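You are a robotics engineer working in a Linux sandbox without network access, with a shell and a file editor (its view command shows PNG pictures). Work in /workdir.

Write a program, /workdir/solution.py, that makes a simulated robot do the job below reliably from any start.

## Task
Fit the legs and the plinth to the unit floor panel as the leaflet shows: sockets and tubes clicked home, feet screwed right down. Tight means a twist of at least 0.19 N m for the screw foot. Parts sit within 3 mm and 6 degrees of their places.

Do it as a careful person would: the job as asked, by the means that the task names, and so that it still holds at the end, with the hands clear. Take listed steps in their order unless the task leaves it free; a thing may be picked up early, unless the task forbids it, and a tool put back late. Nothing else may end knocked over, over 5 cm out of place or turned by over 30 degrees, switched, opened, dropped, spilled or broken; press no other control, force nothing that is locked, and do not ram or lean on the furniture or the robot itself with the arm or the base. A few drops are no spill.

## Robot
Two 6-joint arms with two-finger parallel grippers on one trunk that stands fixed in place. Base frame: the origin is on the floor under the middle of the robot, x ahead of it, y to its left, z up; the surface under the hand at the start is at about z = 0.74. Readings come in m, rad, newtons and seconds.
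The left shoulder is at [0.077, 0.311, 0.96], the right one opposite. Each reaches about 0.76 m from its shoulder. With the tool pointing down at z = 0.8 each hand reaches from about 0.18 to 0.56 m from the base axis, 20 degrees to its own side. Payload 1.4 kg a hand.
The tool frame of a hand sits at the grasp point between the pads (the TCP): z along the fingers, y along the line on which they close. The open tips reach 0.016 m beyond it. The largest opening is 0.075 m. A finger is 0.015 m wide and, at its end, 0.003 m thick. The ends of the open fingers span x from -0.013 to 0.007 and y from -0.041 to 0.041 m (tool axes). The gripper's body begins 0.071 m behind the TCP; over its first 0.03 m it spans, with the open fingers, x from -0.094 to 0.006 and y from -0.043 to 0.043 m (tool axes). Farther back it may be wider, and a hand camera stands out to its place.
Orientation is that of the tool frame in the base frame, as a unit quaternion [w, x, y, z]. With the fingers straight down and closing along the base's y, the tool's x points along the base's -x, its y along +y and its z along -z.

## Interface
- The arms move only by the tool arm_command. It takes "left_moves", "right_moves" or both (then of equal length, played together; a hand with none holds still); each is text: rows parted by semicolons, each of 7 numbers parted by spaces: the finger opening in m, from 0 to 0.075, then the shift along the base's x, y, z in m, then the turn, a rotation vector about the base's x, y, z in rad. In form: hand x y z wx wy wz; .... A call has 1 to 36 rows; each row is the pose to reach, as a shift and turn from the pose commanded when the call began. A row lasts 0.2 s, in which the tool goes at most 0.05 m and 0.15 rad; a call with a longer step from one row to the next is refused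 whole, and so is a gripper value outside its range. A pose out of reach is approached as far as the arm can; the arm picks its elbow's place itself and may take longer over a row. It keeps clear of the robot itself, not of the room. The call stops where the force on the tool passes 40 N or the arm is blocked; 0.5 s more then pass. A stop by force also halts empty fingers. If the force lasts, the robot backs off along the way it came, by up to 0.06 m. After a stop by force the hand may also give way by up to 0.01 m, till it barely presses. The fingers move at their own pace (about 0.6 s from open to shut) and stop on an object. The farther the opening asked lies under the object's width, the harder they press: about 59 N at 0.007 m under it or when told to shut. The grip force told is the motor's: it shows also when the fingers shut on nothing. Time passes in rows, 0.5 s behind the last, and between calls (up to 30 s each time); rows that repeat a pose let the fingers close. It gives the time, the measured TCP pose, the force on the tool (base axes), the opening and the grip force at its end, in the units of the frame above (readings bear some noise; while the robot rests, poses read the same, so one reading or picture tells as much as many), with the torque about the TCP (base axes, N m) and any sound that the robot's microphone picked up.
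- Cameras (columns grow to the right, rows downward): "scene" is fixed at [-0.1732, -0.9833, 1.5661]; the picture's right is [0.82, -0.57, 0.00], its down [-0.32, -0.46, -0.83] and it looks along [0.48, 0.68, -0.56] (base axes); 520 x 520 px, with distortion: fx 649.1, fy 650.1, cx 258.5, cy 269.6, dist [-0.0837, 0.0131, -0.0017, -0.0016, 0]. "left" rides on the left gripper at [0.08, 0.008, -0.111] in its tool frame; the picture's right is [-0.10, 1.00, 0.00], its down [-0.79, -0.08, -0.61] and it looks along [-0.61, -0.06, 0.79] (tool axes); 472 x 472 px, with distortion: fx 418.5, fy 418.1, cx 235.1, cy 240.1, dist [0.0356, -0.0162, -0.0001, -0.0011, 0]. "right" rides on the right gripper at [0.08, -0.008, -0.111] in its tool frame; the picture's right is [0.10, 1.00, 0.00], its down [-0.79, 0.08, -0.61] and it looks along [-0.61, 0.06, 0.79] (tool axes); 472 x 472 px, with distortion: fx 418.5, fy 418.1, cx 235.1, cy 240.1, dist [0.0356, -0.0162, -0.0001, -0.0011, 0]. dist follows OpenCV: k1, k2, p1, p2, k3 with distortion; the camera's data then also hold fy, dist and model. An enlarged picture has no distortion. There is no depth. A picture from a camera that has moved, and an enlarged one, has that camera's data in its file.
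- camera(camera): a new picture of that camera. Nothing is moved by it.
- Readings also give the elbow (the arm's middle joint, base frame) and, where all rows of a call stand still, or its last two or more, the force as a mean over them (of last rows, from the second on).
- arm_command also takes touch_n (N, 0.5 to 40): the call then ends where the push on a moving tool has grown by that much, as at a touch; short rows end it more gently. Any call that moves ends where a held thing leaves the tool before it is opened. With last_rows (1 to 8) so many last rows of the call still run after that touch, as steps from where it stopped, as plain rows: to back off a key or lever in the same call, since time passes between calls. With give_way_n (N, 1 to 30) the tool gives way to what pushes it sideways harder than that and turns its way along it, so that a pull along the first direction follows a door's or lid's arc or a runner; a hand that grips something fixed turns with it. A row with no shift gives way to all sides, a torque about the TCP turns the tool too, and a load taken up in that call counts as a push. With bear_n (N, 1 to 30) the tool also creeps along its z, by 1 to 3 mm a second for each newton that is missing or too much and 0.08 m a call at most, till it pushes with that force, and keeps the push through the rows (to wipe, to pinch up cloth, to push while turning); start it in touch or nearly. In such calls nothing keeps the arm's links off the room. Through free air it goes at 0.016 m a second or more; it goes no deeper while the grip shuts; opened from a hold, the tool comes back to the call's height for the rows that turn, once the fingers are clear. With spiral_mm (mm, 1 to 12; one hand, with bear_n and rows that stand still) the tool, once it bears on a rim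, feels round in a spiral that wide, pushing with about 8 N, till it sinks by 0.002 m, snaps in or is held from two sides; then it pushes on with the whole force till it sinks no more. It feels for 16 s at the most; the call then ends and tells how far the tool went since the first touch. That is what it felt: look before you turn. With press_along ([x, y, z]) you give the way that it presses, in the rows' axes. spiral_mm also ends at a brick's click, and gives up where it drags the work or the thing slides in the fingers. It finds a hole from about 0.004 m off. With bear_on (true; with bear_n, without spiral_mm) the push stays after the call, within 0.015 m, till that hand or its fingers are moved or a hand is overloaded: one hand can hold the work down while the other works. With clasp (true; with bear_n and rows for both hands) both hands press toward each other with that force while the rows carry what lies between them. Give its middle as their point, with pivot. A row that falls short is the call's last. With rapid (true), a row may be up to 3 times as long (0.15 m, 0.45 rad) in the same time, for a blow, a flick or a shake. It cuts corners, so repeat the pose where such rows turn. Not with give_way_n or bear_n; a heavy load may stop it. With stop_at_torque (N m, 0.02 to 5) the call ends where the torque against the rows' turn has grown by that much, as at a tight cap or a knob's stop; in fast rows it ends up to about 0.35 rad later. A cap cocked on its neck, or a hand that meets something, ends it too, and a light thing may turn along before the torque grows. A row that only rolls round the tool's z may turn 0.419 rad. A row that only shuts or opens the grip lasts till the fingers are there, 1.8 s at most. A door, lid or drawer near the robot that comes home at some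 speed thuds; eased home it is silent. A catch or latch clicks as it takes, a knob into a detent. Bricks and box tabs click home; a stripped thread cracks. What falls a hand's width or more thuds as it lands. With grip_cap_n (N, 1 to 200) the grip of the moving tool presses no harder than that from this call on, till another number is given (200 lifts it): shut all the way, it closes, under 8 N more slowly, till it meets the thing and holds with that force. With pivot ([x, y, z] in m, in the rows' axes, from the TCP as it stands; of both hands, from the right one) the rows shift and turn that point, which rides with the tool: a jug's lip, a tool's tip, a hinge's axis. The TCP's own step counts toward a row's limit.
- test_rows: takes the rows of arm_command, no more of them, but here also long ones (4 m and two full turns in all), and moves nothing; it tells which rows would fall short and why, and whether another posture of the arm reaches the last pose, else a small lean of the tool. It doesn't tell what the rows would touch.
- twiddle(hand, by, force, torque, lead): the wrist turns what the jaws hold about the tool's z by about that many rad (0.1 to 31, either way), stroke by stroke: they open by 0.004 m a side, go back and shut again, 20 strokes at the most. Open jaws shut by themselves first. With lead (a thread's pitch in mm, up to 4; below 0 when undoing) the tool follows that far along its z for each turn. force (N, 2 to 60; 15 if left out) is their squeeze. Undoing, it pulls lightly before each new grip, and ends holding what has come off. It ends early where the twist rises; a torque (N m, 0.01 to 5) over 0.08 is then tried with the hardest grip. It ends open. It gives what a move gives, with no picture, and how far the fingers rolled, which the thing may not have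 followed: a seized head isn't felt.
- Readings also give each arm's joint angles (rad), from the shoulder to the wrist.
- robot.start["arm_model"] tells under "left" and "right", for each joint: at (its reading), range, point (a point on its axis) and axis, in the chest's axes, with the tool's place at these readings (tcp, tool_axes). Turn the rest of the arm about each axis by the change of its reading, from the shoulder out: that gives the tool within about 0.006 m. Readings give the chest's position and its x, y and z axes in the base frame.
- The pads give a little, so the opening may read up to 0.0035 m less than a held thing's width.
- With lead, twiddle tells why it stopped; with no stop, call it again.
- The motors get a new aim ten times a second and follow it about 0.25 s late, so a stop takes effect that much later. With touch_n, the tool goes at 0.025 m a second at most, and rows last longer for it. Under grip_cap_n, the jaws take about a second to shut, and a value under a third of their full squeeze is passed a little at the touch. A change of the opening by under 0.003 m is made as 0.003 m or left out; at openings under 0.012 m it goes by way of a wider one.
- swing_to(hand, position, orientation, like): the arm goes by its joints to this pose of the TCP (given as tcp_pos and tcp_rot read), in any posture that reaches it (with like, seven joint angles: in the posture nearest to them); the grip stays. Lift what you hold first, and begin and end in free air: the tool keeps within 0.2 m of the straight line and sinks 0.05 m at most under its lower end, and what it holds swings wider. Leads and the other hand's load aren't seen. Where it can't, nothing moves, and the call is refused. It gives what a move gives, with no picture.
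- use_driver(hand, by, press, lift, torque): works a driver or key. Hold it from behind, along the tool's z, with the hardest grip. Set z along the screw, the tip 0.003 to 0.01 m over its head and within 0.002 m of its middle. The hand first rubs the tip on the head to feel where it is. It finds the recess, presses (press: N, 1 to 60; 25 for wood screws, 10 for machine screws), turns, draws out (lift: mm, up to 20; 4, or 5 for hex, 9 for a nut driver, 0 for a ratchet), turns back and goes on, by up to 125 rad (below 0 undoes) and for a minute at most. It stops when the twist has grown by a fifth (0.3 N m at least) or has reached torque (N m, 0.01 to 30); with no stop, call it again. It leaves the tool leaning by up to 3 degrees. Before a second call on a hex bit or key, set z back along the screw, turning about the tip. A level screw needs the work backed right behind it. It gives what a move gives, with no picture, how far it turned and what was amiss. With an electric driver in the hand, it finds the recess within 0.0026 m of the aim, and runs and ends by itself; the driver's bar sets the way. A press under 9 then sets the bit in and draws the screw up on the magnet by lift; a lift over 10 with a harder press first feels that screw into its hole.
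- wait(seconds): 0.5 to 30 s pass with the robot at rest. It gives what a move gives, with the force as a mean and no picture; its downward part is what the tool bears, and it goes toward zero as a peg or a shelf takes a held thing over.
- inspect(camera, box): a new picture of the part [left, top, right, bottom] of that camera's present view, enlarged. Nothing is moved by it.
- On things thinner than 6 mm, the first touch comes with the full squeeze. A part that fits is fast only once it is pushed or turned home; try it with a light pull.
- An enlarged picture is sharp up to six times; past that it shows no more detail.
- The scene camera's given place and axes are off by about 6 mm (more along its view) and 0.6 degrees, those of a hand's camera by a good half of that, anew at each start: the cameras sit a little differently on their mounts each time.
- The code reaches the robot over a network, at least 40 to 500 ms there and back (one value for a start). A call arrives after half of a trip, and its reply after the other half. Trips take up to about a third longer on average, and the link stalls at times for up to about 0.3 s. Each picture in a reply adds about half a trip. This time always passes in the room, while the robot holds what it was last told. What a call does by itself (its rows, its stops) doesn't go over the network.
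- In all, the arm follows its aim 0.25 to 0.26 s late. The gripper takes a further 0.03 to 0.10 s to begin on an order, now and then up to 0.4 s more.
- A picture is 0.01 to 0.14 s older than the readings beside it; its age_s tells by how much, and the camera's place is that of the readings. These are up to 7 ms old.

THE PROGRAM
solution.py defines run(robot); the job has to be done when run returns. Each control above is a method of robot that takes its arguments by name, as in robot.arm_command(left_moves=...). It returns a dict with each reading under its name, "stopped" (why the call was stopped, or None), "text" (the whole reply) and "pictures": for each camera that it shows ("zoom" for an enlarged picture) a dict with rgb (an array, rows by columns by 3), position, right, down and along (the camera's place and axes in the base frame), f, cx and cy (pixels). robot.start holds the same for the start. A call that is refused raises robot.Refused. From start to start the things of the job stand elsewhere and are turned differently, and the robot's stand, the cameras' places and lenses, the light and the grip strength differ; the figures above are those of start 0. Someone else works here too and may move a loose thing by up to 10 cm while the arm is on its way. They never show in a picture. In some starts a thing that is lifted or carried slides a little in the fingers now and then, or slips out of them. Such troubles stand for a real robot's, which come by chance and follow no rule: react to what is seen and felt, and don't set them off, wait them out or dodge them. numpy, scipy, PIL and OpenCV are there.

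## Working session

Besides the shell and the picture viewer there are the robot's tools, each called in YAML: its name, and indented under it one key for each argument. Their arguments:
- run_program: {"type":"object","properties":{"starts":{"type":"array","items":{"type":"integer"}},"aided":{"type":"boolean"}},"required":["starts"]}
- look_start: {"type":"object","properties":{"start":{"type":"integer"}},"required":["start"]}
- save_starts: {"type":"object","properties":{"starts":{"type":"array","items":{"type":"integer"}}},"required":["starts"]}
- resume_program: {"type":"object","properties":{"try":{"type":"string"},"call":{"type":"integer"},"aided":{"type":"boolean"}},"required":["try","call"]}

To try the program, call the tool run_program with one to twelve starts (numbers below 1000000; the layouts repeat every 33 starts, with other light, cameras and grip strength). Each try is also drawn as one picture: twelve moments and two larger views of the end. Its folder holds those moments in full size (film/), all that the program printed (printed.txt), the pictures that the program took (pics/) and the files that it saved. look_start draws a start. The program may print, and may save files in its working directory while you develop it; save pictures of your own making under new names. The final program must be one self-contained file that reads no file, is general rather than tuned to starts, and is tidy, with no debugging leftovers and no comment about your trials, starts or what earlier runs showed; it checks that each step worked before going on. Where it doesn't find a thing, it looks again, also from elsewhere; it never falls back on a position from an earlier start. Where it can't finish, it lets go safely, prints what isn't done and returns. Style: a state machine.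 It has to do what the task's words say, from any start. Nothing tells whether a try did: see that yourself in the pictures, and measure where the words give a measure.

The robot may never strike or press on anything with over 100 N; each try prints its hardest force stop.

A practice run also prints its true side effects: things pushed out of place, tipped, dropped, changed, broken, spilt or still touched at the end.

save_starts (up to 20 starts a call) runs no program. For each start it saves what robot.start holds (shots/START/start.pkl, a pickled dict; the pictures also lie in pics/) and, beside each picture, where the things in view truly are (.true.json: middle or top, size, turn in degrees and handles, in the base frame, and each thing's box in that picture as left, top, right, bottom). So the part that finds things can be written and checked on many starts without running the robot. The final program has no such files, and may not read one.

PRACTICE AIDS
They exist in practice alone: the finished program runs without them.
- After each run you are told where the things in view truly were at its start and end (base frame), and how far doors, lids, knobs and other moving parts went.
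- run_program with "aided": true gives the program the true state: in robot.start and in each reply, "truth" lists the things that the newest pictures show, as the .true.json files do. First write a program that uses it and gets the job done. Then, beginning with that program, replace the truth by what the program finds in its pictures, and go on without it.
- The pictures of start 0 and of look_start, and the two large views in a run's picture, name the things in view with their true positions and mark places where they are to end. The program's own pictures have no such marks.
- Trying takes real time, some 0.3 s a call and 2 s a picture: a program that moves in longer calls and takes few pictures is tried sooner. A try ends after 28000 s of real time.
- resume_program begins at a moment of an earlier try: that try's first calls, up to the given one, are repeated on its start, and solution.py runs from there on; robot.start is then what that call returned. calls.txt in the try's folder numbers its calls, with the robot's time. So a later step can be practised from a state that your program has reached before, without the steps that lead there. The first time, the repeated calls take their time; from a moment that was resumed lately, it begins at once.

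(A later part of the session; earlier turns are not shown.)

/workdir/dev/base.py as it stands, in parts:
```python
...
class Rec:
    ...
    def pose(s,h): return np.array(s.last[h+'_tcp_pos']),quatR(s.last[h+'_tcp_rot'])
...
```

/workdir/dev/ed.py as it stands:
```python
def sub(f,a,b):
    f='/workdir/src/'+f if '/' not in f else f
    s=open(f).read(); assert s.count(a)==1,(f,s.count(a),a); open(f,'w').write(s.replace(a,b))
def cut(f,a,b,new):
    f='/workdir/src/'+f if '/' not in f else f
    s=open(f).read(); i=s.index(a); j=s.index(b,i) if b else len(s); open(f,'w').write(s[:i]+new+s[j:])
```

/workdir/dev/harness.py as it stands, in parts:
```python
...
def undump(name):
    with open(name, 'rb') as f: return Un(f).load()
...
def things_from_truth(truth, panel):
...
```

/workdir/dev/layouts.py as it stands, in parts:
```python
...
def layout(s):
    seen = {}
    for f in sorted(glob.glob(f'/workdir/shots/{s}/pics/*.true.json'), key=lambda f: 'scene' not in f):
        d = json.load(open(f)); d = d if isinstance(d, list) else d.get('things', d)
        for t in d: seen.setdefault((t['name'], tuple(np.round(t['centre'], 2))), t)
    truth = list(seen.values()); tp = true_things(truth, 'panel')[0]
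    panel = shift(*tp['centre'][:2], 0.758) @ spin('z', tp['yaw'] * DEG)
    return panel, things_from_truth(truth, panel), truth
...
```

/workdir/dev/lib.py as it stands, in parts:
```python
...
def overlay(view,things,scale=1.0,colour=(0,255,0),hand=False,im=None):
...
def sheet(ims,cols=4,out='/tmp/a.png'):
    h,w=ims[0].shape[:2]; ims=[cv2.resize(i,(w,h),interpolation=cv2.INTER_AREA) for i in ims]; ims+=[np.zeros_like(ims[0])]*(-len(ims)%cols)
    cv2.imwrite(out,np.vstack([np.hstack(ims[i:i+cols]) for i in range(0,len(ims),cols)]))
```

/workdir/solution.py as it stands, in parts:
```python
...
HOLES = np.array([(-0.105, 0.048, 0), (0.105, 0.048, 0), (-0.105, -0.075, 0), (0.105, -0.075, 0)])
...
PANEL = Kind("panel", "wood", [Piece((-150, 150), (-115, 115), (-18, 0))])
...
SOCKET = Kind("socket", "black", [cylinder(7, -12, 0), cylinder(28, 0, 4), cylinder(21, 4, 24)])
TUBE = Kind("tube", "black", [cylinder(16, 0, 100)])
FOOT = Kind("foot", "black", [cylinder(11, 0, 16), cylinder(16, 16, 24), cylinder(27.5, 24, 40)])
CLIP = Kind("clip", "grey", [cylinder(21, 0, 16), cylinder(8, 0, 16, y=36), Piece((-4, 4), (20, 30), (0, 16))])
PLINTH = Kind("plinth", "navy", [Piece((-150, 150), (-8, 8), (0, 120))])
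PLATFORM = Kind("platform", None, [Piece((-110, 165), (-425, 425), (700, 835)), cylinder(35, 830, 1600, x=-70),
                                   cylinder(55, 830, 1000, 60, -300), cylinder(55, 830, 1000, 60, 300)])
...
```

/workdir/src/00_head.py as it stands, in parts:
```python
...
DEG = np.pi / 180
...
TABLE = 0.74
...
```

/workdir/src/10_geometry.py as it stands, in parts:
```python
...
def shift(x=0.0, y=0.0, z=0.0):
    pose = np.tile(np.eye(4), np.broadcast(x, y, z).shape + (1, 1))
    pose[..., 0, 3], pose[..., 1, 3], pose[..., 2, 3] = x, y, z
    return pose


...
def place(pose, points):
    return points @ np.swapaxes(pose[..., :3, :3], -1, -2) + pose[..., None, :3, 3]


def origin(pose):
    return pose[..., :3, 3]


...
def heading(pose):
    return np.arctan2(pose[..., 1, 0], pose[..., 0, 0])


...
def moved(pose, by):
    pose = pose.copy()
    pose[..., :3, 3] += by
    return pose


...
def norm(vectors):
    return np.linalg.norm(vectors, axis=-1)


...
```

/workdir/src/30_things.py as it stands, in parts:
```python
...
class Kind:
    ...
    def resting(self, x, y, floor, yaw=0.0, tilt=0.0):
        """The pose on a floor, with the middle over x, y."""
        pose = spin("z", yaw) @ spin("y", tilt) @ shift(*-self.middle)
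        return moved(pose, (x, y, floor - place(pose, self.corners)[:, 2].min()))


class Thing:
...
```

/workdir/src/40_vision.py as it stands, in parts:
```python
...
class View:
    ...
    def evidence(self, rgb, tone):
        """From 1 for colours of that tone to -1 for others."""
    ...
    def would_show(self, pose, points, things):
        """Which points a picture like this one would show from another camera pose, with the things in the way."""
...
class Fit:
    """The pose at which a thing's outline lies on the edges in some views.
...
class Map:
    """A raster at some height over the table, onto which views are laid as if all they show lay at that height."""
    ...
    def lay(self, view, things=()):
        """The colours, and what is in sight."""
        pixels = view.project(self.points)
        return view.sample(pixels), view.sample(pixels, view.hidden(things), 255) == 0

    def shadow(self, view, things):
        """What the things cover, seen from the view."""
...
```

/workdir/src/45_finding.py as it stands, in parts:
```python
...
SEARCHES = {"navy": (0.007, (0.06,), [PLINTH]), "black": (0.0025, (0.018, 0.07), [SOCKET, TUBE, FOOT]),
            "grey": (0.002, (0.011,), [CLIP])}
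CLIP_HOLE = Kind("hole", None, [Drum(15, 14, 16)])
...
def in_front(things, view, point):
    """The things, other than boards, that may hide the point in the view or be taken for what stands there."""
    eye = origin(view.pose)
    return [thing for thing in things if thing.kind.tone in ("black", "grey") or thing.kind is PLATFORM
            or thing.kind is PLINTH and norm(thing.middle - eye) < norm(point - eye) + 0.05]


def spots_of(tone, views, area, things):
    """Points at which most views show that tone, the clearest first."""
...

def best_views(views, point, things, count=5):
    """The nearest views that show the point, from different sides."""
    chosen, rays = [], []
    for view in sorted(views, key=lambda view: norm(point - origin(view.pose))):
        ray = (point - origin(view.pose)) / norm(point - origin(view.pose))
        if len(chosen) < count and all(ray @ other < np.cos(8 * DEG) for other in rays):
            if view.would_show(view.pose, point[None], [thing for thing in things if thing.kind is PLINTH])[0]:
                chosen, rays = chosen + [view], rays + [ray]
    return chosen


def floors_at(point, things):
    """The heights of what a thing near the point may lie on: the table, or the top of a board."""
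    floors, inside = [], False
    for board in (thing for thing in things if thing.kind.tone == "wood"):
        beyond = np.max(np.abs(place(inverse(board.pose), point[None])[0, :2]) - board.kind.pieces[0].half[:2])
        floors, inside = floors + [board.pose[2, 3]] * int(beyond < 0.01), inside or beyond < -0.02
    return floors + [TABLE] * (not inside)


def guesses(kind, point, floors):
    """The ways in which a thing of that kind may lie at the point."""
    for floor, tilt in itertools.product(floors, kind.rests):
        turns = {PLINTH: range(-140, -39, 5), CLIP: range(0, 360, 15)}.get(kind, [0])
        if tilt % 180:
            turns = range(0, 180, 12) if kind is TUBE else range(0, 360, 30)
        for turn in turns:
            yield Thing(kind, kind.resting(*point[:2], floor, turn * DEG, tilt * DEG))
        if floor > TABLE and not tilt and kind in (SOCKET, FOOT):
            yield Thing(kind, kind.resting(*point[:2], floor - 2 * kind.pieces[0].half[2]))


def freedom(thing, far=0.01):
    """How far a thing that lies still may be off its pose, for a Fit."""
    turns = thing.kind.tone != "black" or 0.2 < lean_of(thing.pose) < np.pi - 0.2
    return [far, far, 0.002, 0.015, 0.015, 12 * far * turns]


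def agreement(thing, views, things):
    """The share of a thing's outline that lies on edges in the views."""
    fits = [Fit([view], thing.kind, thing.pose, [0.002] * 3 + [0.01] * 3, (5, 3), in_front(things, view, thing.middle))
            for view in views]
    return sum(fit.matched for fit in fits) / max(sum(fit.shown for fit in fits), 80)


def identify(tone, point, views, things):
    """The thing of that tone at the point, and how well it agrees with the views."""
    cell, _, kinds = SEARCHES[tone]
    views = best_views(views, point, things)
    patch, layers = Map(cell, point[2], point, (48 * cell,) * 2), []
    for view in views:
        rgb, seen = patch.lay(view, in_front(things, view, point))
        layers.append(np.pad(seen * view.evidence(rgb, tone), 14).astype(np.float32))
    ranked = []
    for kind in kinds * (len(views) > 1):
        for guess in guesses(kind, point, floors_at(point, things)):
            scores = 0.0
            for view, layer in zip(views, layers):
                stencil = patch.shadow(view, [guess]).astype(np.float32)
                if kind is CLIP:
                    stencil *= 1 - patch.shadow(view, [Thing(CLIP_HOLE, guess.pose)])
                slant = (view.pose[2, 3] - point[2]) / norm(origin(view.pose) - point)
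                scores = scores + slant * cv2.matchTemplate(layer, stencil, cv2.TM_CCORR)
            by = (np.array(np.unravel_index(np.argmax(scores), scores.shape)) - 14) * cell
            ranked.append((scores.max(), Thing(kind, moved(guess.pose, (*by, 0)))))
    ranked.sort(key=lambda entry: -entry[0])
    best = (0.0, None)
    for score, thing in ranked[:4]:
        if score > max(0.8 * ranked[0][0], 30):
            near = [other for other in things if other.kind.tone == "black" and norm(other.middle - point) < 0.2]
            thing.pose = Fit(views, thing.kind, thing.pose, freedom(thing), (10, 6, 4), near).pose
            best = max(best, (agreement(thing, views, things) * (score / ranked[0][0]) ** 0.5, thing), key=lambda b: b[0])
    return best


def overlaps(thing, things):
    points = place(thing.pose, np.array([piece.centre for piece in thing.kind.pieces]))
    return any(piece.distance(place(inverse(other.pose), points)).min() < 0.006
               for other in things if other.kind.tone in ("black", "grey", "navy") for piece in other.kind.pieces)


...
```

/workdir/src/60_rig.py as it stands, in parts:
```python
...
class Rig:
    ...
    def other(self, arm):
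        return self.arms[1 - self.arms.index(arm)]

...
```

```bash
cd /workdir; cat dev/build.sh dev/harness.py dev/lib.py dev/ed.py dev/layouts.py; for f in x4 x7 x8 x9; do echo "#### $f"; cat dev/$f.py; done; cat /tmp/d.py; cat /tmp/v.py
```

```text
#!/bin/bash
# usage: build.sh experiment.py | final
cd /workdir
if [ "$1" = final ]; then python3 - <<'P'
import glob
open('solution.py','w').write('\n\n'.join(open(f).read() for f in sorted(glob.glob('src/*.py'))))
P
else (for f in src/*.py; do cat $f; echo; done; cat dev/harness.py; for f in "$@"; do cat dev/$f; done) > solution.py; fi
python3 -m py_compile solution.py

# ================================================================ DEV HARNESS
import pickle, time, os, sys, traceback
np.set_printoptions(precision=4, suppress=True, linewidth=170)
class Spy:
    def __init__(s, robot):
        s.r = robot; s.start = robot.start; s.Refused = robot.Refused; s.log = []; s.truth = robot.start.get('truth'); s.clock = robot.start.get('clock', 0); s.n0 = 0; s.pics = 0
    def __getattr__(s, name):
        if name.startswith('__'): raise AttributeError(name)
        def call(**kw):
            r = getattr(s.r, name)(**kw)
            d = {k: v for k, v in r.items() if k != 'pictures'}
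            s.log.append((name, kw, d)); s.clock = r.get('clock', s.clock); s.reply = r
            if r.get('truth'): s.truth = r['truth']
            if r.get('stopped') or 'out of reach' in r['text'] or 'heard' in r['text']:
                say('  !', name, r.get('stopped'), '|', ' '.join(l for l in r['text'].split('\n') if not l.startswith(('left_', 'right_', 'chest', 'clock', 'left joints', 'right joints')))[:300])
            return r
        return call
    @property
    def n(s): return s.n0 + len(s.log)
SPY = None
def say(*a):
    line = f'[{SPY.n} {SPY.clock:.0f}s] ' + ' '.join(f'{x:.4f}' if isinstance(x, (float, np.floating)) else str(x) for x in a)
    with open('trace.txt', 'a') as f: f.write(line + '\n')
class Pk(pickle.Pickler):
    def persistent_id(s, o):
        if isinstance(o, Spy): return ('spy',)
        if isinstance(o, type) and o.__name__ in globals() and globals()[o.__name__] is o: return ('g', o.__name__)
        if isinstance(o, Kind):
            for k, v in globals().items():
                if v is o: return ('g', k)
class Un(pickle.Unpickler):
    def persistent_load(s, p): return SPY if p[0] == 'spy' else globals().get(p[1], Drum)
def dump(o, name):
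    with open(name, 'wb') as f: Pk(f).dump(o)
def undump(name):
    with open(name, 'rb') as f: return Un(f).load()
def dev_run(robot, body):
    global SPY
    SPY = Spy(robot); t = time.process_time()
    try: body(SPY)
    except Exception: say(traceback.format_exc()); print(traceback.format_exc()[-600:])
    finally:
        pickle.dump(SPY.log, open('log.pkl', 'wb')); say('cpu', time.process_time() - t)
def true_things(truth, name): return [t for t in truth if name in t['name']]
HOLDER_ = Kind('holder', 'wood', [Piece((-80, 80), (-80, 80), (-22, 0))])
def things_from_truth(truth, panel):
    tp = true_things(truth, 'panel')[0]
    M = panel @ inverse(shift(*tp['centre'][:2], 0.758) @ spin('z', tp['yaw'] * DEG)); out = []
    for t in truth:
        kind = {'leg socket': SOCKET, 'leg tube': TUBE, 'screw foot': FOOT, 'plinth clip': CLIP, 'short navy plinth': PLINTH, 'leg parts holder': HOLDER_}.get(t['name'])
        if kind is None: continue
        T = M @ shift(*t['centre']) @ spin('z', t['yaw'] * DEG) @ spin('y', t['tilt'] * DEG) @ shift(*-kind.middle)
        out.append(Thing(kind, T))
    return out
import glob
for _f in sorted(glob.glob('/workdir/src/*.py'))+['/workdir/dev/harness.py']: exec(compile(open(_f).read(),_f,'exec'))
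def overlay(view,things,scale=1.0,colour=(0,255,0),hand=False,im=None):
    if im is None: im=cv2.resize(view.rgb[:,:,::-1],None,fx=scale,fy=scale,interpolation=cv2.INTER_CUBIC).copy()
    for t in things:
        if t.kind.tone is None or (t.middle-origin(view.pose))@axis_of(view.pose,'z')<.03: continue
        X,n,_=view.outline(t.kind,t.pose)
        if len(X):
            for u in (view.project(place(t.pose,X))+.5)*scale-.5:
                if np.abs(u).max()<5000: cv2.circle(im,tuple(np.round(u*4).astype(int).tolist()),3,colour,-1,cv2.LINE_AA,2)
    if hand:
        for c in cv2.findContours(view.hidden(margin=0),cv2.RETR_LIST,cv2.CHAIN_APPROX_SIMPLE)[0]: cv2.polylines(im,[((c+.5)*scale).astype(np.int32)],True,(0,0,255),1)
    return im
def sheet(ims,cols=4,out='/tmp/a.png'):
    h,w=ims[0].shape[:2]; ims=[cv2.resize(i,(w,h),interpolation=cv2.INTER_AREA) for i in ims]; ims+=[np.zeros_like(ims[0])]*(-len(ims)%cols)
    cv2.imwrite(out,np.vstack([np.hstack(ims[i:i+cols]) for i in range(0,len(ims),cols)]))
def sub(f,a,b):
    f='/workdir/src/'+f if '/' not in f else f
    s=open(f).read(); assert s.count(a)==1,(f,s.count(a),a); open(f,'w').write(s.replace(a,b))
def cut(f,a,b,new):
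    f='/workdir/src/'+f if '/' not in f else f
    s=open(f).read(); i=s.index(a); j=s.index(b,i) if b else len(s); open(f,'w').write(s[:i]+new+s[j:])
import json
def layout(s):
    seen = {}
    for f in sorted(glob.glob(f'/workdir/shots/{s}/pics/*.true.json'), key=lambda f: 'scene' not in f):
        d = json.load(open(f)); d = d if isinstance(d, list) else d.get('things', d)
        for t in d: seen.setdefault((t['name'], tuple(np.round(t['centre'], 2))), t)
    truth = list(seen.values()); tp = true_things(truth, 'panel')[0]
    panel = shift(*tp['centre'][:2], 0.758) @ spin('z', tp['yaw'] * DEG)
    return panel, things_from_truth(truth, panel), truth
def fake_rig(s):
    class R: start = pickle.load(open(f'/workdir/shots/{s}/start.pkl', 'rb'))
    rig = Rig(R); panel, things, truth = layout(s)
    rig.things = [Thing(PLATFORM, shift()), Thing(ROOM, shift(*origin(panel)[:2], TABLE)), Thing(PANEL, panel)] + things
    return rig
#### x4
def show(arm, r, label=''):
    say(label, 'tool', origin(arm.tool), 'F', arm.force, 'M', arm.torque, 'w', arm.width, '|', ' '.join(l for l in r['text'].split('\n') if not l.startswith(('left_', 'right_', 'chest', 'clock', 'left joints', 'right joints')))[:400])
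def load_cal(robot, run):
    rig, views, panel, truth, n = undump(f'/workdir/runs/{run}/cal.pkl'); robot.n0 = n; rig.frames = {'left': (472, 472), 'right': (472, 472), 'scene': (520, 520)}
    rig.things = [Thing(PLATFORM, shift()), Thing(ROOM, shift(*origin(panel)[:2], TABLE)), Thing(PANEL, panel)] + things_from_truth(truth, panel)
    return rig, rig.things[2]
def line(rig, arm, T, step=0.015, hold=2, **kw): return drive(rig.robot, {arm: arm.solve(glide(arm.tool, T, step))[0]}, hold, **kw)
def stand(rig, arm, rows=1, **kw):
    r = rig.robot.arm_command(**{arm.name + '_moves': as_rows(arm.opening, np.zeros((rows, 6)))}, **kw); arm.note(r)
    if 'bear_n' in kw: arm.lag = np.zeros(6)
    return r
def pick(rig, arm, thing, target, rise, name):
    styles = grip_styles(thing.kind); op = opening_for(thing.kind); G = YAWS[:, None] @ styles
    a = effort(arm, thing.pose @ G, 0.02, rig.things, op); b = effort(arm, target @ G, rise, rig.obstacles(thing), op)
    tot = a + (b if thing.kind is CLIP else b.min(0)); i, j = np.unravel_index(np.argmin(tot), tot.shape); g = G[i, j]
    say('pick', name, tot[i, j], 'yaw', i * 10, 'tilt', lean_of(g @ spin('x', np.pi)) / DEG)
    arm.opening = op; rig.travel(arm, arm.solve(way_out(thing.pose @ g, 0.02)[1])[0]); v = rig.look(arm)
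    f = Fit([v], thing.kind, thing.pose, [0.01, 0.01, 0.001, 0, 0, 0.1 if thing.kind is not SOCKET else 0], (20, 12, 6, 3, 2)); say('fit', (origin(f.pose) - origin(thing.pose)) * 1e3, f.matched, f.share); thing.pose = f.pose
    T = thing.pose @ g; drive(rig.robot, {arm: arm.solve(np.vstack([glide(arm.tool, way_out(T, 0.02)[0]), glide(way_out(T, 0.02)[0], T)]))[0]}); say('miss', between(arm.tool, T) * 1e3)
    rig.settle(arm, T, 0.002); say('miss', between(arm.tool, T) * 1e3)
    arm.opening = 0.0; show(arm, stand(rig, arm), 'shut'); arm.load = Thing(thing.kind, inverse(arm.tool) @ thing.pose); rig.things.remove(thing)
    T = arm.tool; show(arm, drive(rig.robot, {arm: arm.solve(np.vstack([glide(T, way_out(T, 0.025)[0]), glide(*way_out(T, 0.025))]))[0]}), 'lifted')
    w = rig.look(arm); f = Fit([w], thing.kind, w.tool @ arm.load.pose, [0.003] * 3 + [0.04] * 3, (12, 6, 3, 2)); say('inhand', between(w.tool @ arm.load.pose, f.pose) * 1e3, f.matched, f.share, f.doubt * 1e3)
    arm.load.pose = inverse(w.tool) @ f.pose; dump((v, thing, w, Thing(thing.kind, f.pose)), name + '_pick.pkl')
def bring(rig, arm, target, rise):
    tools = target @ (YAWS if arm.load.kind is not CLIP else np.eye(4)[None]) @ inverse(arm.load.pose); c = effort(arm, tools, rise, rig.things, opening_for(arm.load.kind)); i = np.argmin(c); say('put', c[i], i * 10)
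    rig.travel(arm, arm.solve(way_out(tools[i], rise)[1])[0]); return tools[i]
def body(robot):
    rig, panel = load_cal(robot, '012_start0')
    for arm, hole in ((rig.arms[0], 3), (rig.arms[0], 1)):
        thing = min((t for t in rig.things if t.kind is SOCKET and t.pose[2, 3] > 0.76), key=lambda t: norm(t.middle - arm.base)); target = panel.pose @ shift(*HOLES[hole])
        pick(rig, arm, thing, target, 0.02, f's{hole}')
        T = bring(rig, arm, target, 0.02); v = rig.look(arm)
        f = Fit([v], PANEL, panel.pose, [0.005, 0.005, 0.001, 0.003, 0.003, 0.02], (12, 8, 5, 3, 2), [Thing(SOCKET, v.tool @ arm.load.pose)]); say('panel', between(panel.pose, f.pose) * 1e3, f.matched, f.share)
        T = moved(T, origin(f.pose @ shift(*HOLES[hole])) - origin(target)); dump((v, Thing(PANEL, f.pose), Thing(SOCKET, v.tool @ arm.load.pose)), f's{hole}_put.pkl')
        mid = moved(T, 0.03 * UP); show(arm, drive(robot, {arm: arm.solve(np.vstack([glide(arm.tool, mid), glide(mid, moved(T, 0.015 * UP), 0.005)]))[0]}), 'above'); say('miss', between(arm.tool, T) * 1e3)
        show(arm, stand(rig, arm, 3, bear_n=25, spiral_mm=5, press_along=[0, 0, -1]), 'spiral'); say('miss', between(arm.tool, T) * 1e3)
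        rig.look(arm); arm.opening = 0.068; show(arm, stand(rig, arm), 'open'); say('miss', between(arm.tool, T) * 1e3); arm.load = None
        show(arm, line(rig, arm, way_out(T, 0.02)[1]), 'back'); rig.look(arm); say(true_things(robot.truth, 'socket'), true_things(robot.truth, 'panel'))
        thing.pose = target; rig.things.append(thing)
    dump((rig, panel, robot.n), 'state.pkl')
def run(robot): dev_run(robot, body)
#### x7
SEAT = {SOCKET: (0.0, 0.012), TUBE: (0.004, 0.020), CLIP: (0.024, 0.080), FOOT: (0.088, 0.016)}
def flat(pose):
    return shift(*origin(pose)) @ spin('z', heading(pose))
def sight(rig, arm, panel, base, name):
    v = rig.look(arm); load = Thing(arm.load.kind, v.tool @ arm.load.pose)
    f = Fit([v], load.kind, load.pose, [0.003] * 3 + [0.04] * 3, (8, 4, 2, 2), [base] if base else [])
    d = between(load.pose, f.pose); load.pose = f.pose; arm.load.pose = inverse(v.tool) @ f.pose
    legs = [t for t in rig.things if getattr(t, 'rel', None) is not None]
    g = Fit([v], PANEL, panel.pose, [0.01, 0.01, 0.001, 0.003, 0.003, 0.04], (24, 12, 8, 5, 3, 2), [load] + legs); e = between(panel.pose, g.pose)
    panel.pose = g.pose
    for t in legs: t.pose = panel.pose @ t.rel
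    say(' sight hand', (d * 1e3).round(1), f.matched, round(f.share, 2), 'panel', (e * 1e3).round(1), g.matched, round(g.share, 2))
    off = np.zeros(3)
    if base:
        h = Fit([v], base.kind, base.pose, [0.003, 0.003, 0.0015, 0.005, 0.005, 0], (8, 4, 2, 2), [load] + [t for t in legs if t is not base]); off = origin(h.pose) - origin(base.pose)
        say('  base', (between(base.pose, h.pose) * 1e3).round(1), h.matched, round(h.share, 2), (h.doubt * 1e3).round(2))
    dump((v, load, Thing(PANEL, panel.pose), [Thing(t.kind, moved(t.pose, off)) for t in legs]), f'{name}.pkl')
    return off
def upright(arm, tool, where):
    """tool pose near the given one that puts the load upright at where"""
    part = tool @ arm.load.pose
    turn = np.cross(axis_of(part, 'z'), UP)
    return twisted(tool, np.r_[where - origin(part), turn], origin(part))
def mate(rig, arm, panel, hole, base, name, trials=0):
    kind = arm.load.kind; height, depth = SEAT[kind]; rng = np.random.default_rng(1)
    seat = lambda: panel.pose @ shift(*HOLES[hole]) @ shift(z=height)
    T = bring(rig, arm, seat(), depth + 0.008)
    line(rig, arm, moved(T, (depth + 0.022) * UP)); off = sight(rig, arm, panel, base, name + '_a')
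    fix = np.zeros(3)
    for k in range(12 + trials):
        goal = origin(seat()) + off; T = upright(arm, T, goal); jit = np.r_[rng.normal(0, 0.002, 2), 0] * (k < trials)
        top = moved(T, (depth + 0.008) * UP + fix + jit); line(rig, arm, top, 0.01)
        m0 = origin(arm.tool @ arm.load.pose) - goal
        arm.push = np.zeros(6); r = line(rig, arm, moved(top, -0.017 * UP), 0.004)
        miss = origin(arm.tool @ arm.load.pose) - goal; sunk = depth - miss[2]
        say('peck', k, 'top', (m0 * 1e3).round(1), 'end', (miss[:2] * 1e3).round(1), 'sunk', round(sunk * 1e3, 1), 'F', arm.force, 'lean', round(lean_of(arm.tool @ arm.load.pose) / DEG, 1))
        if sunk > 0.0045 and k >= trials: break
        line(rig, arm, moved(upright(arm, T, goal + miss), 0.009 * UP + sunk * UP), 0.005); arm.push = None
        if k >= trials: fix[:2] -= 0.5 * miss[:2]
        if k % 3 == 2: line(rig, arm, moved(T, (depth + 0.022) * UP)); off = sight(rig, arm, panel, base, name + f'_{k}')
    else: raise Setback('no hole')
    T = upright(arm, T, goal + miss * (1, 1, 0)); show(arm, line(rig, arm, T, 0.005), 'down')
    for f in (10, 15, 20, 25, 30):
        F = -f * UP; arm.push = np.r_[F, np.cross(goal - origin(T), F)]; r = drive(rig.robot, {arm: arm.solve(T)[0]})
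        say(' press', f, ((origin(arm.tool @ arm.load.pose) - goal) * 1e3).round(1), 'lean', round(lean_of(arm.tool @ arm.load.pose) / DEG, 1), 'F', arm.force, arm.torque, 'snap' in r['text'])
        if 'heard' in r['text']: say(r['text'].split('\n')[-1]); break
    arm.push = np.zeros(6); r = drive(rig.robot, {arm: arm.solve(T)[0]})
    say(' unload', ((origin(arm.tool @ arm.load.pose) - goal) * 1e3).round(1), arm.force); sight(rig, arm, panel, base, name + '_z')
    arm.opening = opening_for(kind); stand(rig, arm); arm.push = None; arm.load = None
    line(rig, arm, way_out(T, 0.02)[0]); line(rig, arm, way_out(T, 0.02)[1]); rig.look(arm); say([(t['name'], t['centre'], t['yaw'], t['tilt']) for t in rig.robot.truth if 'panel' in t['name'] or norm(t['centre'][:2] - goal[:2]) < 0.03])
    thing = Thing(kind, seat()); thing.rel = inverse(panel.pose) @ thing.pose; rig.things.append(thing); return thing
def body(robot):
    rig, panel = load_cal(robot, '012_start0'); made = {}
    for arm in rig.arms: arm.push = None; arm.flex[[0, 5]] = 0.05 * DEG, 0.7 * DEG
    for hole in (0, 1, 2, 3):
        arm = rig.arms[1 - hole % 2]
        thing = min((t for t in rig.things if t.kind is SOCKET and not hasattr(t, 'rel')), key=lambda t: norm(t.middle - arm.base))
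        pick(rig, arm, thing, panel.pose @ shift(*HOLES[hole]), 0.02, f's{hole}')
        made[hole] = mate(rig, arm, panel, hole, None, f's{hole}', 12 if hole in (0, 3) else 0)
    dump((rig, panel, made, robot.n), 'state.pkl')
def run(robot): dev_run(robot, body)
#### x8
def hole_search():
    pass
def mate(rig, arm, panel, hole, base, name, trials=0, press=True):
    kind = arm.load.kind; height, depth = SEAT[kind]; rng = np.random.default_rng(1)
    seat = lambda: panel.pose @ shift(*HOLES[hole]) @ shift(z=height)
    T = bring(rig, arm, seat(), depth + 0.008); off = sight(rig, arm, panel, base, name + '_a')
    goal = origin(seat()) + off; T = upright(arm, T, goal)
    if kind is CLIP: T = seat() @ inverse(arm.load.pose); T = moved(T, off)
    say('joints', arm.solve(T)[0] / DEG, 'tilt', lean_of(T @ spin('x', np.pi)) / DEG, 'moments', arm.moments(arm.solve(T)[0], np.r_[0, 0, -25, 0, 0, 0]))
    X = np.stack(np.meshgrid(*[np.arange(-16, 17) * 0.0005] * 2, indexing='ij'), -1); W = np.exp(-0.5 * (norm(X) / 0.002) ** 2); fix = np.zeros(2)
    for k in range(25 + trials):
        aim = X.reshape(-1, 2)[np.argmax(cv2.GaussianBlur(W, (0, 0), 3))] + rng.normal(0, 0.002, 2) * (k < trials)
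        top = moved(T, np.r_[aim + fix, depth + 0.008]); line(rig, arm, top, 0.01)
        arm.push = np.zeros(6); r = line(rig, arm, moved(top, -0.017 * UP), 0.004)
        miss = origin(arm.tool @ arm.load.pose) - goal; sunk = depth - miss[2]
        say('peck', k, 'aim', (aim * 1e3).round(1), 'end', (miss[:2] * 1e3).round(1), 'sunk', round(sunk * 1e3, 1), 'F', arm.force, 'lean', round(lean_of(arm.tool @ arm.load.pose) / DEG, 1))
        if kind is FOOT and k < 6: dump((rig.look(arm), Thing(kind, arm.tool @ arm.load.pose)), f'{name}_p{k}.pkl')
        if sunk > 0.0045 and k >= trials: break
        if k >= trials: W *= 1 - 0.9 * np.exp(-(norm(X - miss[:2]) / 0.0016) ** 4)
        line(rig, arm, moved(T, np.r_[miss[:2], depth + 0.009]), 0.005); arm.push = None
        fix += 0.3 * (aim - miss[:2])
    else: raise Setback('no hole')
    T = moved(T, miss * (1, 1, 0)); show(arm, line(rig, arm, T, 0.005), 'down'); say(((origin(arm.tool @ arm.load.pose) - goal) * 1e3).round(1))
    for f in (10, 15, 20, 25, 30) if press else (5,):
        F = -f * UP; arm.push = np.r_[F, np.cross(goal - origin(T), F)]; r = drive(rig.robot, {arm: arm.solve(T)[0]})
        say(' press', f, ((origin(arm.tool @ arm.load.pose) - goal) * 1e3).round(1), 'lean', round(lean_of(arm.tool @ arm.load.pose) / DEG, 1), 'F', arm.force, arm.torque)
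        if 'heard' in r['text']: break
    arm.push = np.zeros(6); r = drive(rig.robot, {arm: arm.solve(T)[0]})
    say(' unload', ((origin(arm.tool @ arm.load.pose) - goal) * 1e3).round(1), arm.force); sight(rig, arm, panel, base, name + '_z')
    arm.opening = opening_for(kind); stand(rig, arm); arm.push = None; arm.load = None
    rise = 0.09 if kind is CLIP else 0.02
    line(rig, arm, way_out(T, rise)[0]); line(rig, arm, way_out(T, rise)[1]); rig.look(arm); say([(t['name'], t['centre'], t['yaw'], t['tilt']) for t in rig.robot.truth if 'panel' in t['name'] or norm(t['centre'][:2] - goal[:2]) < 0.03])
    thing = Thing(kind, seat()); thing.rel = inverse(panel.pose) @ thing.pose; rig.things.append(thing); return thing
def body(robot):
    rig, panel, made, robot.n0 = undump('/workdir/runs/018_start0/state.pkl'); tubes = {}
    for hole in (0, 1, 2, 3):
        arm = rig.arms[1 - hole % 2]
        thing = min((t for t in rig.things if t.kind is TUBE and not hasattr(t, 'rel')), key=lambda t: norm(t.middle - arm.base))
        pick(rig, arm, thing, panel.pose @ shift(*HOLES[hole]) @ shift(z=0.004), 0.028, f't{hole}')
        tubes[hole] = mate(rig, arm, panel, hole, made[hole], f't{hole}', 8 if hole == 3 else 0)
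    dump((rig, panel, made, tubes, robot.n), 'state.pkl')
def run(robot): dev_run(robot, body)
#### x9
def body(robot):
    rig = Rig(robot); views = rig.views
    for arm in rig.arms:
        arm.opening = 0.012; own = rig.sweep(arm); rig.balance(arm.name, own); views += own
    table = Map(0.005)
    score, pose = table.match(table.wood(views, TABLE + 0.018), PANEL.pieces[0].half[:2], np.arange(0, 180, 4) * DEG)
    panel = moved(pose, (TABLE + 0.018) * UP)
    say('panel', score, origin(panel), heading(panel) / DEG, rig.casts)
    for arm in rig.arms[::-1]:
        pts = origin(panel) + np.array([(x, y, 0) for x in (-0.03, 0.02) for y in (-0.05, 0, 0.05)])
        P = viewpoints(arm, pts, (0.26, 0.42), rig.things, 3000, margin=0.012)
        views += rig.tour(arm, varied(P, 12))
    panel, errors = calibrate(rig.arms, views, panel)
    say('cal', origin(panel), heading(panel) / DEG, len(errors), np.median(errors).round(1))
    rig.unseen.kind = Kind('unseen', None, UNSEEN.pieces[:2]); rig.things += [Thing(ROOM, shift(*origin(panel)[:2], TABLE)), Thing(PANEL, panel)]
    x, y = grid(np.arange(-0.18, 0.33, 0.04), np.arange(-0.6, 0.61, 0.04)); pts = np.c_[x, y, 0 * x] + origin(panel)
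    more = rig.cover(pts, views, 4); views += more; say('more', len(more))
    truth = {}
    for r in [robot.start] + [l[2] for l in robot.log]:
        for t in r.get('truth') or []: truth[t['name'], tuple(np.round(t['centre'], 2))] = t
    say(true_things(truth.values(), 'panel'), len(truth))
    dump((rig, panel, list(truth.values()), robot.n), 'cal.pkl')
def run(robot): dev_run(robot, body)
exec(open('/workdir/dev/lib.py').read())
for s in map(int,sys.argv[1:]):
    rig,panel,truth,n=undump(f'runs/020_start{s}/cal.pkl'); t0=time.process_time(); known=[Thing(PLATFORM,shift()),Thing(PANEL,panel)]
    area=(origin(panel)[:2]+(0.07,0),(0.27,0.64)); boards=find_boards(rig.views,area,panel)
    F=find_things(rig.views,area,known+boards,{PLINTH:1,SOCKET:4,TUBE:4,FOOT:4,CLIP:2}); TT=things_from_truth(truth,panel)
    print(s,'cpu',round(time.process_time()-t0),'boards',[(origin(b.pose)[:2].round(2).tolist(),(b.kind.pieces[0].half[:2]*2000).round().tolist()) for b in boards])
    o=[]
    for t in F:
        m=min(TT,key=lambda u:norm(u.middle-t.middle)); d=norm(m.middle-t.middle)*1e3
        o.append(f"{t.kind.name}{lean_of(t.pose)/DEG:.0f} q{t.quality:.2f} "+(f"d{d:.0f}" if m.kind is t.kind and d<20 and abs(lean_of(m.pose)-lean_of(t.pose))<0.2 else f"??{t.middle.round(2)}"))
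    print('  ',len(F),'; '.join(o),flush=True); dump((F,boards),f'/tmp/found{s}.pkl')
exec(open('/workdir/dev/lib.py').read())
ims=[]
def crop(v,things,p,size):
    c=v.project(p[None])[0]; h=int(size/2*v.focal/norm(p-origin(v.pose))); im=overlay(v,things,2); M=np.float32([[75/h,0,150-150*c[0]/h],[0,75/h,150-150*c[1]/h]]); return cv2.warpAffine(im,M,(300,300))
for s,kind,p in ((0,FOOT,None),(7,PLINTH,None),(11,CLIP,None),(19,PLINTH,None),(7,FOOT,(0.511,0.39,0.758))):
    rig,panel,truth,n=undump(f'runs/020_start{s}/cal.pkl'); F,boards=undump(f'/tmp/found{s}.pkl'); known=[Thing(PLATFORM,shift()),Thing(PANEL,panel)]+boards+F
    for t in things_from_truth(truth,panel):
        if t.kind is kind and min(norm(t.middle-f.middle) for f in F)>0.02:
            p=t.middle; q,th=identify(kind.tone,p,rig.views,known); print(s,kind.name,p.round(3),q,th and (th.kind.name,th.middle.round(3)))
            area=(origin(panel)[:2]+(0.07,0),(0.27,0.64)); S=np.array(spots_of(kind.tone,rig.views,area,known)); print(len(S),(norm(S[:,:2]-p[:2]).round(2)[:30] if len(S) else ''))
            V=best_views(rig.views,p,known); ims+=[crop(v,[th] if th else [],p,4*kind.radius if kind is not PLINTH else .45) for v in V]+[np.zeros((300,300,3),np.uint8)]*(5-len(V)); break
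sheet(ims,5)
```

```bash
cd /workdir; cat > /tmp/e.py <<'E'
exec(open('/workdir/dev/ed.py').read())
cut('45_finding.py','def best_views','def floors_at','''def best_views(views, points, things, count=5):
    """The nearest views that show most of the points, from different sides."""
    solid, middle = [thing for thing in things if thing.kind is PLINTH], points.mean(0)
    shares = [view.would_show(view.pose, points, solid).mean() for view in views]
    chosen, rays = [], []
    for share, view in sorted(zip(shares, views), key=lambda pair: norm(middle - origin(pair[1].pose)) - 0.5 * pair[0]):
        ray = (middle - origin(view.pose)) / norm(middle - origin(view.pose))
        if len(chosen) < count and share > 0.4 and all(ray @ other < np.cos(8 * DEG) for other in rays):
            chosen, rays = chosen + [view], rays + [ray]
    return chosen


''')
cut('45_finding.py','def guesses','def freedom','''def guesses(kind, point, floors):
    """The ways in which a thing of that kind may lie at the point, each as a list of its turns."""
    for floor, tilt in itertools.product(floors, kind.rests):
        turns = {PLINTH: range(-140, -39, 5), CLIP: range(0, 360, 15)}.get(kind, [0])
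        if tilt % 180:
            turns = range(0, 180, 12) if kind is TUBE else range(0, 360, 20)
        yield [Thing(kind, kind.resting(*point[:2], floor, turn * DEG, tilt * DEG)) for turn in turns]
        if floor > TABLE and not tilt and kind in (SOCKET, FOOT):
            yield [Thing(kind, kind.resting(*point[:2], floor - 2 * kind.pieces[0].half[2]))]


''')
cut('45_finding.py','def agreement','def overlaps','''def agreement(thing, views, things):
    """The share of a thing's outline that lies on edges in the views, each of which may be a little off."""
    fits = [Fit([view], thing.kind, thing.pose, [0.004, 0.004, 0.002] + [0.01] * 3, (14, 8, 4, 3),
                in_front(things, view, thing.middle)) for view in views]
    return sum(fit.matched for fit in fits) / max(sum(fit.shown for fit in fits), 80)


def identify(tone, point, views, things):
    """The thing of that tone at the point, and how well it agrees with the views."""
    cell, _, kinds = SEARCHES[tone]
    views = best_views(views, point + cell * np.array(list(itertools.product((-6, 6), (-14, 0, 14), (0,)))), things)
    patch, layers = Map(cell, point[2], point, (48 * cell,) * 2), []
    for view in views:
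        rgb, seen = patch.lay(view, in_front(things, view, point))
        layers.append(np.pad(seen * view.evidence(rgb, tone), 14).astype(np.float32))
    leeway = np.ones((2 * round(0.005 / cell) + 1,) * 2)

    def matched(guess):
        scores = 0.0
        for view, layer in zip(views, layers):
            stencil = patch.shadow(view, [guess]).astype(np.float32)
            if guess.kind is CLIP:
                stencil *= 1 - patch.shadow(view, [Thing(CLIP_HOLE, guess.pose)])
            slant = (view.pose[2, 3] - point[2]) / norm(origin(view.pose) - point)
            own = slant * cv2.matchTemplate(layer, stencil, cv2.TM_CCORR)
            scores = scores + 0.2 * own + 0.8 * cv2.dilate(own, leeway)
        by = (np.array(np.unravel_index(np.argmax(scores), scores.shape)) - 14) * cell
        return scores.max(), Thing(guess.kind, moved(guess.pose, (*by, 0)))

    ranked = []
    for kind in kinds * (len(views) > 1):
        for turns in guesses(kind, point, floors_at(point, things)):
            ranked += sorted(map(matched, turns), key=lambda entry: -entry[0])[:1 + (len(kinds) == 1)]
    ranked.sort(key=lambda entry: -entry[0])
    best = (0.0, None)
    for score, thing in ranked[:5]:
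        if score > max(0.85 * ranked[0][0], 30):
            near = [other for other in things if other.kind.tone == "black" and norm(other.middle - point) < 0.2]
            thing.pose = Fit(views, thing.kind, thing.pose, freedom(thing), (10, 6), near).pose
            best = max(best, (agreement(thing, views, things) * score / ranked[0][0], thing), key=lambda b: b[0])
    return best


''')
E
python3 /tmp/e.py; (python3 /tmp/d.py 0 4 7 & python3 /tmp/d.py 11 12 15 19; wait)
```

```text
0 cpu 10 boards [([0.69, -0.02], [151.0, 49.0]), ([0.53, 0.26], [173.0, 176.0]), ([0.51, -0.28], [184.0, 172.0])]
   15 plinth1 q0.64 d2; socket0 q0.92 d6; socket0 q0.95 d6; socket0 q0.86 d6; foot1 q1.00 d4; socket0 q0.87 d3; foot0 q0.99 d6; foot1 q0.92 d4; tube91 q0.95 d6; tube90 q0.94 d1; tube90 q0.78 d7; foot0 q0.87 d7; tube90 q0.75 d7; clip0 q0.82 d7; clip0 q0.82 d5
4 cpu 9 boards [([0.83, -0.17], [68.0, 48.0]), ([0.65, 0.02], [152.0, 44.0]), ([0.53, 0.31], [171.0, 171.0]), ([0.52, -0.22], [168.0, 172.0])]
   15 plinth1 q0.63 d5; socket0 q0.91 d8; socket0 q0.89 d1; socket1 q0.87 d3; socket1 q0.96 d2; foot0 q1.00 d2; tube90 q0.96 d5; tube0 q0.91 d3; foot0 q0.98 d6; foot0 q0.98 d2; tube90 q0.76 d5; tube1 q0.97 d4; foot0 q0.97 d9; clip0 q0.83 d5; clip0 q0.73 d2
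11 cpu 29 boards [([0.63, -0.17], [152.0, 48.0]), ([0.47, -0.41], [172.0, 168.0]), ([0.47, 0.12], [164.0, 180.0])]
   14 socket0 q0.90 d5; socket0 q0.90 d5; foot59 q0.79 d4; foot0 q1.00 d5; tube0 q0.87 d2; tube0 q0.78 d1; tube90 q0.84 d6; foot0 q0.99 d1; socket0 q0.93 d2; socket0 q0.82 d4; foot59 q0.70 d5; tube90 q0.78 d6; clip0 q0.87 d7; clip0 q0.45 d6
7 cpu 10 boards [([0.76, -0.16], [56.0, 40.0]), ([0.62, -0.02], [57.0, 154.0]), ([0.45, -0.26], [173.0, 172.0]), ([0.41, 0.24], [172.0, 168.0])]
   14 socket1 q0.95 d5; socket0 q0.95 d1; socket0 q0.96 d7; socket30 q0.91 d5; foot1 q0.97 d8; foot0 q0.98 d1; foot1 q0.98 d6; foot1 q0.79 d5; tube90 q0.86 d2; tube90 q0.92 d1; tube90 q0.97 d8; tube91 q0.96 d4; clip0 q0.78 d7; clip0 q0.75 d6
12 cpu 15 boards [([0.66, -0.09], [153.0, 49.0]), ([0.54, 0.2], [168.0, 168.0]), ([0.52, -0.33], [172.0, 176.0])]
   15 plinth1 q0.63 d4; socket1 q0.93 d5; socket1 q0.86 d4; socket0 q0.96 d4; socket1 q0.91 d3; foot0 q0.98 d5; tube90 q0.76 d1; foot0 q0.99 d4; tube1 q0.98 d2; tube90 q0.89 d3; foot1 q0.81 d4; foot0 q0.79 d8; tube90 q0.68 d2; clip0 q0.78 d3; clip0 q0.56 d8
15 cpu 7 boards [([0.68, -0.1], [97.0, 150.0]), ([0.54, 0.17], [168.0, 168.0]), ([0.53, -0.37], [168.0, 172.0])]
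   15 plinth0 q0.76 d1; socket0 q0.92 d4; socket30 q0.81 d2; socket0 q0.93 d4; socket0 q0.96 d4; foot0 q1.00 d3; foot0 q0.98 d6; tube90 q0.90 d5; tube90 q0.89 d1; foot0 q1.00 d5; foot0 q0.97 d7; tube90 q0.99 d5; tube90 q0.91 d2; clip0 q0.82 d7; clip0 q0.79 d6
19 cpu 10 boards [([0.88, -0.13], [68.0, 28.0]), ([0.71, -0.04], [154.0, 56.0]), ([0.58, -0.3], [172.0, 176.0]), ([0.57, 0.22], [172.0, 180.0])]
   15 plinth2 q0.70 d2; socket31 q0.83 d5; socket0 q0.90 d2; socket1 q0.90 d5; socket0 q0.80 d2; tube0 q0.90 d2; foot0 q0.98 d6; foot1 q0.83 d4; foot1 q0.93 d3; foot0 q0.99 d9; tube90 q1.00 d0; tube90 q0.89 d7; tube90 q0.72 d5; clip1 q0.80 d5; clip1 q0.78 d7
```

```bash
cd /workdir; cat > /tmp/v.py <<'E'
exec(open('/workdir/dev/lib.py').read())
ims=[]
for s in (7,11):
    rig,panel,truth,n=undump(f'runs/020_start{s}/cal.pkl'); F,boards=undump(f'/tmp/found{s}.pkl'); known=[Thing(PLATFORM,shift()),Thing(PANEL,panel)]+boards
    t=[t for t in things_from_truth(truth,panel) if t.kind is PLINTH][0]; print(t.middle,heading(t.pose)/DEG)
    area=(origin(panel)[:2]+(0.07,0),(0.27,0.64)); S=spots_of('navy',rig.views,area,known); print(np.array(S).round(2))
    p=S[0]; q,th=identify('navy',p,rig.views,known); print(q,th and (th.middle,heading(th.pose)/DEG))
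    V=best_views(rig.views,p+0.007*np.array(list(itertools.product((-6,6),(-14,0,14),(0,)))),known)
    ims+=[overlay(v,[th] if th else [t],0.7) for v in V]+[np.zeros((330,330,3),np.uint8)]*(5-len(V))
sheet(ims,5)
E
python3 /tmp/v.py
```

```text
[ 0.628  -0.0263  0.805 ] -96.78005544552066
[[ 0.69 -0.    0.8 ]]
0.15577190542420027 (array([ 0.6236, -0.0466,  0.8007]), np.float64(-88.64990943878747))
[ 0.6499 -0.1696  0.805 ] -89.98047233758115
[[ 0.7  -0.13  0.8 ]]
0.3731281512380729 (array([ 0.6533, -0.1845,  0.8031]), np.float64(-81.17208341545862))
```

View /tmp/a.png

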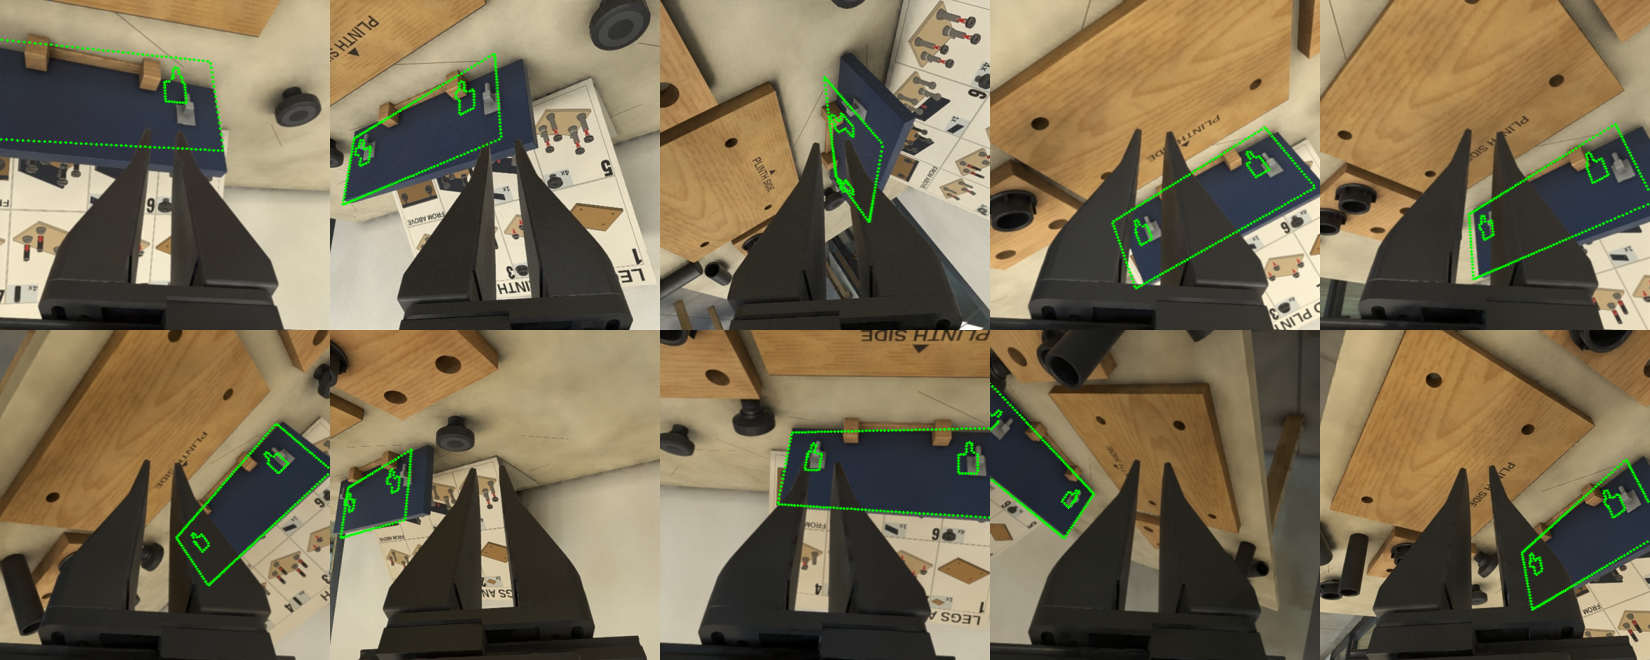

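```bash
cd /workdir; cat > /tmp/e.py <<'E'
exec(open('/workdir/dev/ed.py').read())
sub('45_finding.py','''thing.pose = Fit(views, thing.kind, thing.pose, freedom(thing), (10, 6), near).pose''','''reaches = (40, 30, 20, 14, 10, 6) if thing.kind is PLINTH else (10, 6)
            thing.pose = Fit(views, thing.kind, thing.pose, freedom(thing, 4 * cell), reaches, near).pose''')
sub('45_finding.py','''12 * far * turns]''','''0.12 * turns]''')
E
python3 /tmp/e.py; (python3 /tmp/d.py 0 4 7 & python3 /tmp/d.py 11 12 15 19; wait) | cut -c1-120; python3 /tmp/v.py
```

```text
0 cpu 11 boards [([0.69, -0.02], [151.0, 49.0]), ([0.53, 0.26], [173.0, 176.0]), ([0.51, -0.28], [184.0, 172.0])]
   15 plinth1 q0.67 d4; socket0 q0.92 d6; socket0 q0.95 d6; socket0 q0.86 d6; foot1 q1.00 d4; socket0 q0.87 d3; foot0 q0
4 cpu 9 boards [([0.83, -0.17], [68.0, 48.0]), ([0.65, 0.02], [152.0, 44.0]), ([0.53, 0.31], [171.0, 171.0]), ([0.52, -0
   15 plinth1 q0.63 d3; socket0 q0.91 d8; socket0 q0.89 d1; socket1 q0.87 d3; socket1 q0.96 d2; foot0 q1.00 d2; tube90 q
11 cpu 26 boards [([0.63, -0.17], [152.0, 48.0]), ([0.47, -0.41], [172.0, 168.0]), ([0.47, 0.12], [164.0, 180.0])]
   15 plinth0 q0.70 d3; socket0 q0.90 d5; socket0 q0.90 d5; foot59 q0.79 d4; foot0 q1.00 d5; tube0 q0.87 d2; tube0 q0.78
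7 cpu 9 boards [([0.76, -0.16], [56.0, 40.0]), ([0.62, -0.02], [57.0, 154.0]), ([0.45, -0.26], [173.0, 172.0]), ([0.41, 
   14 socket1 q0.95 d5; socket0 q0.95 d1; socket0 q0.96 d7; socket30 q0.91 d5; foot1 q0.97 d8; foot0 q0.98 d1; foot1 q0.
12 cpu 15 boards [([0.66, -0.09], [153.0, 49.0]), ([0.54, 0.2], [168.0, 168.0]), ([0.52, -0.33], [172.0, 176.0])]
   15 plinth1 q0.63 d2; socket1 q0.93 d5; socket1 q0.86 d4; socket0 q0.96 d4; socket1 q0.91 d3; foot0 q0.98 d5; tube90 q
15 cpu 7 boards [([0.68, -0.1], [97.0, 150.0]), ([0.54, 0.17], [168.0, 168.0]), ([0.53, -0.37], [168.0, 172.0])]
   15 plinth1 q0.75 d2; socket0 q0.92 d4; socket30 q0.81 d2; socket0 q0.93 d4; socket0 q0.96 d4; foot0 q1.00 d3; foot0 q
19 cpu 10 boards [([0.88, -0.13], [68.0, 28.0]), ([0.71, -0.04], [154.0, 56.0]), ([0.58, -0.3], [172.0, 176.0]), ([0.57,
   15 plinth2 q0.70 d2; socket31 q0.83 d5; socket0 q0.90 d2; socket1 q0.90 d5; socket0 q0.80 d2; tube0 q0.90 d2; foot0 q
[ 0.628  -0.0263  0.805 ] -96.78005544552066
[[ 0.69 -0.    0.8 ]]
0.43448275862068964 (array([ 0.6354, -0.026 ,  0.8023]), np.float64(-98.0301194738162))
[ 0.6499 -0.1696  0.805 ] -89.98047233758115
[[ 0.7  -0.13  0.8 ]]
0.7016320777434176 (array([ 0.6517, -0.1711,  0.8036]), np.float64(-89.8763179556712))
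```

View /workdir/start0/pics/000_scene.png

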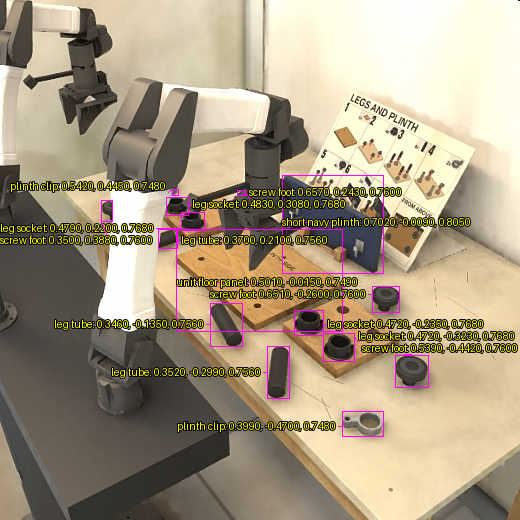

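```bash
cd /workdir; cat > /tmp/l.py <<'E'
exec(open('/workdir/dev/lib.py').read()); exec(open('/workdir/dev/layouts.py').read())
ims=[]
for s in range(20):
    panel,things,truth=layout(s); im=np.full((260,460,3),255,np.uint8); S=330
    px=lambda p:np.round(np.c_[230-p[:,1]*S,290-p[:,0]*S]).astype(np.int32)
    for b in (0.3,-0.3):
        for r in (.45,.6,.71): cv2.circle(im,tuple(px(np.array([[.06,b]]))[0].tolist()),int(r*S),(220,220,220),1)
    for t in sorted([Thing(PANEL,panel)]+things,key=lambda t:t.kind.tone!='wood'):
        for p in t.kind.pieces: cv2.fillConvexPoly(im,cv2.convexHull(px(place(t.pose,p.corners))),{'panel':(120,180,230),'holder':(160,200,230),'socket':(0,0,0),'tube':(0,130,0),'foot':(0,0,220),'clip':(150,150,150),'plinth':(150,50,0)}[t.kind.name])
    for h in px(place(panel,HOLES[:2])): cv2.circle(im,tuple(h.tolist()),3,(255,0,255),-1)
    cv2.putText(im,f'{s} x{panel[0,3]:.2f} y{panel[1,3]:.2f} {heading(panel)/DEG:.0f}',(3,14),0,.5,(0,0,0)); cv2.rectangle(im,(0,0),(459,259),(0,0,0)); ims.append(im)
sheet(ims,4)
E
python3 /tmp/l.py
```

```text
(no output)
```

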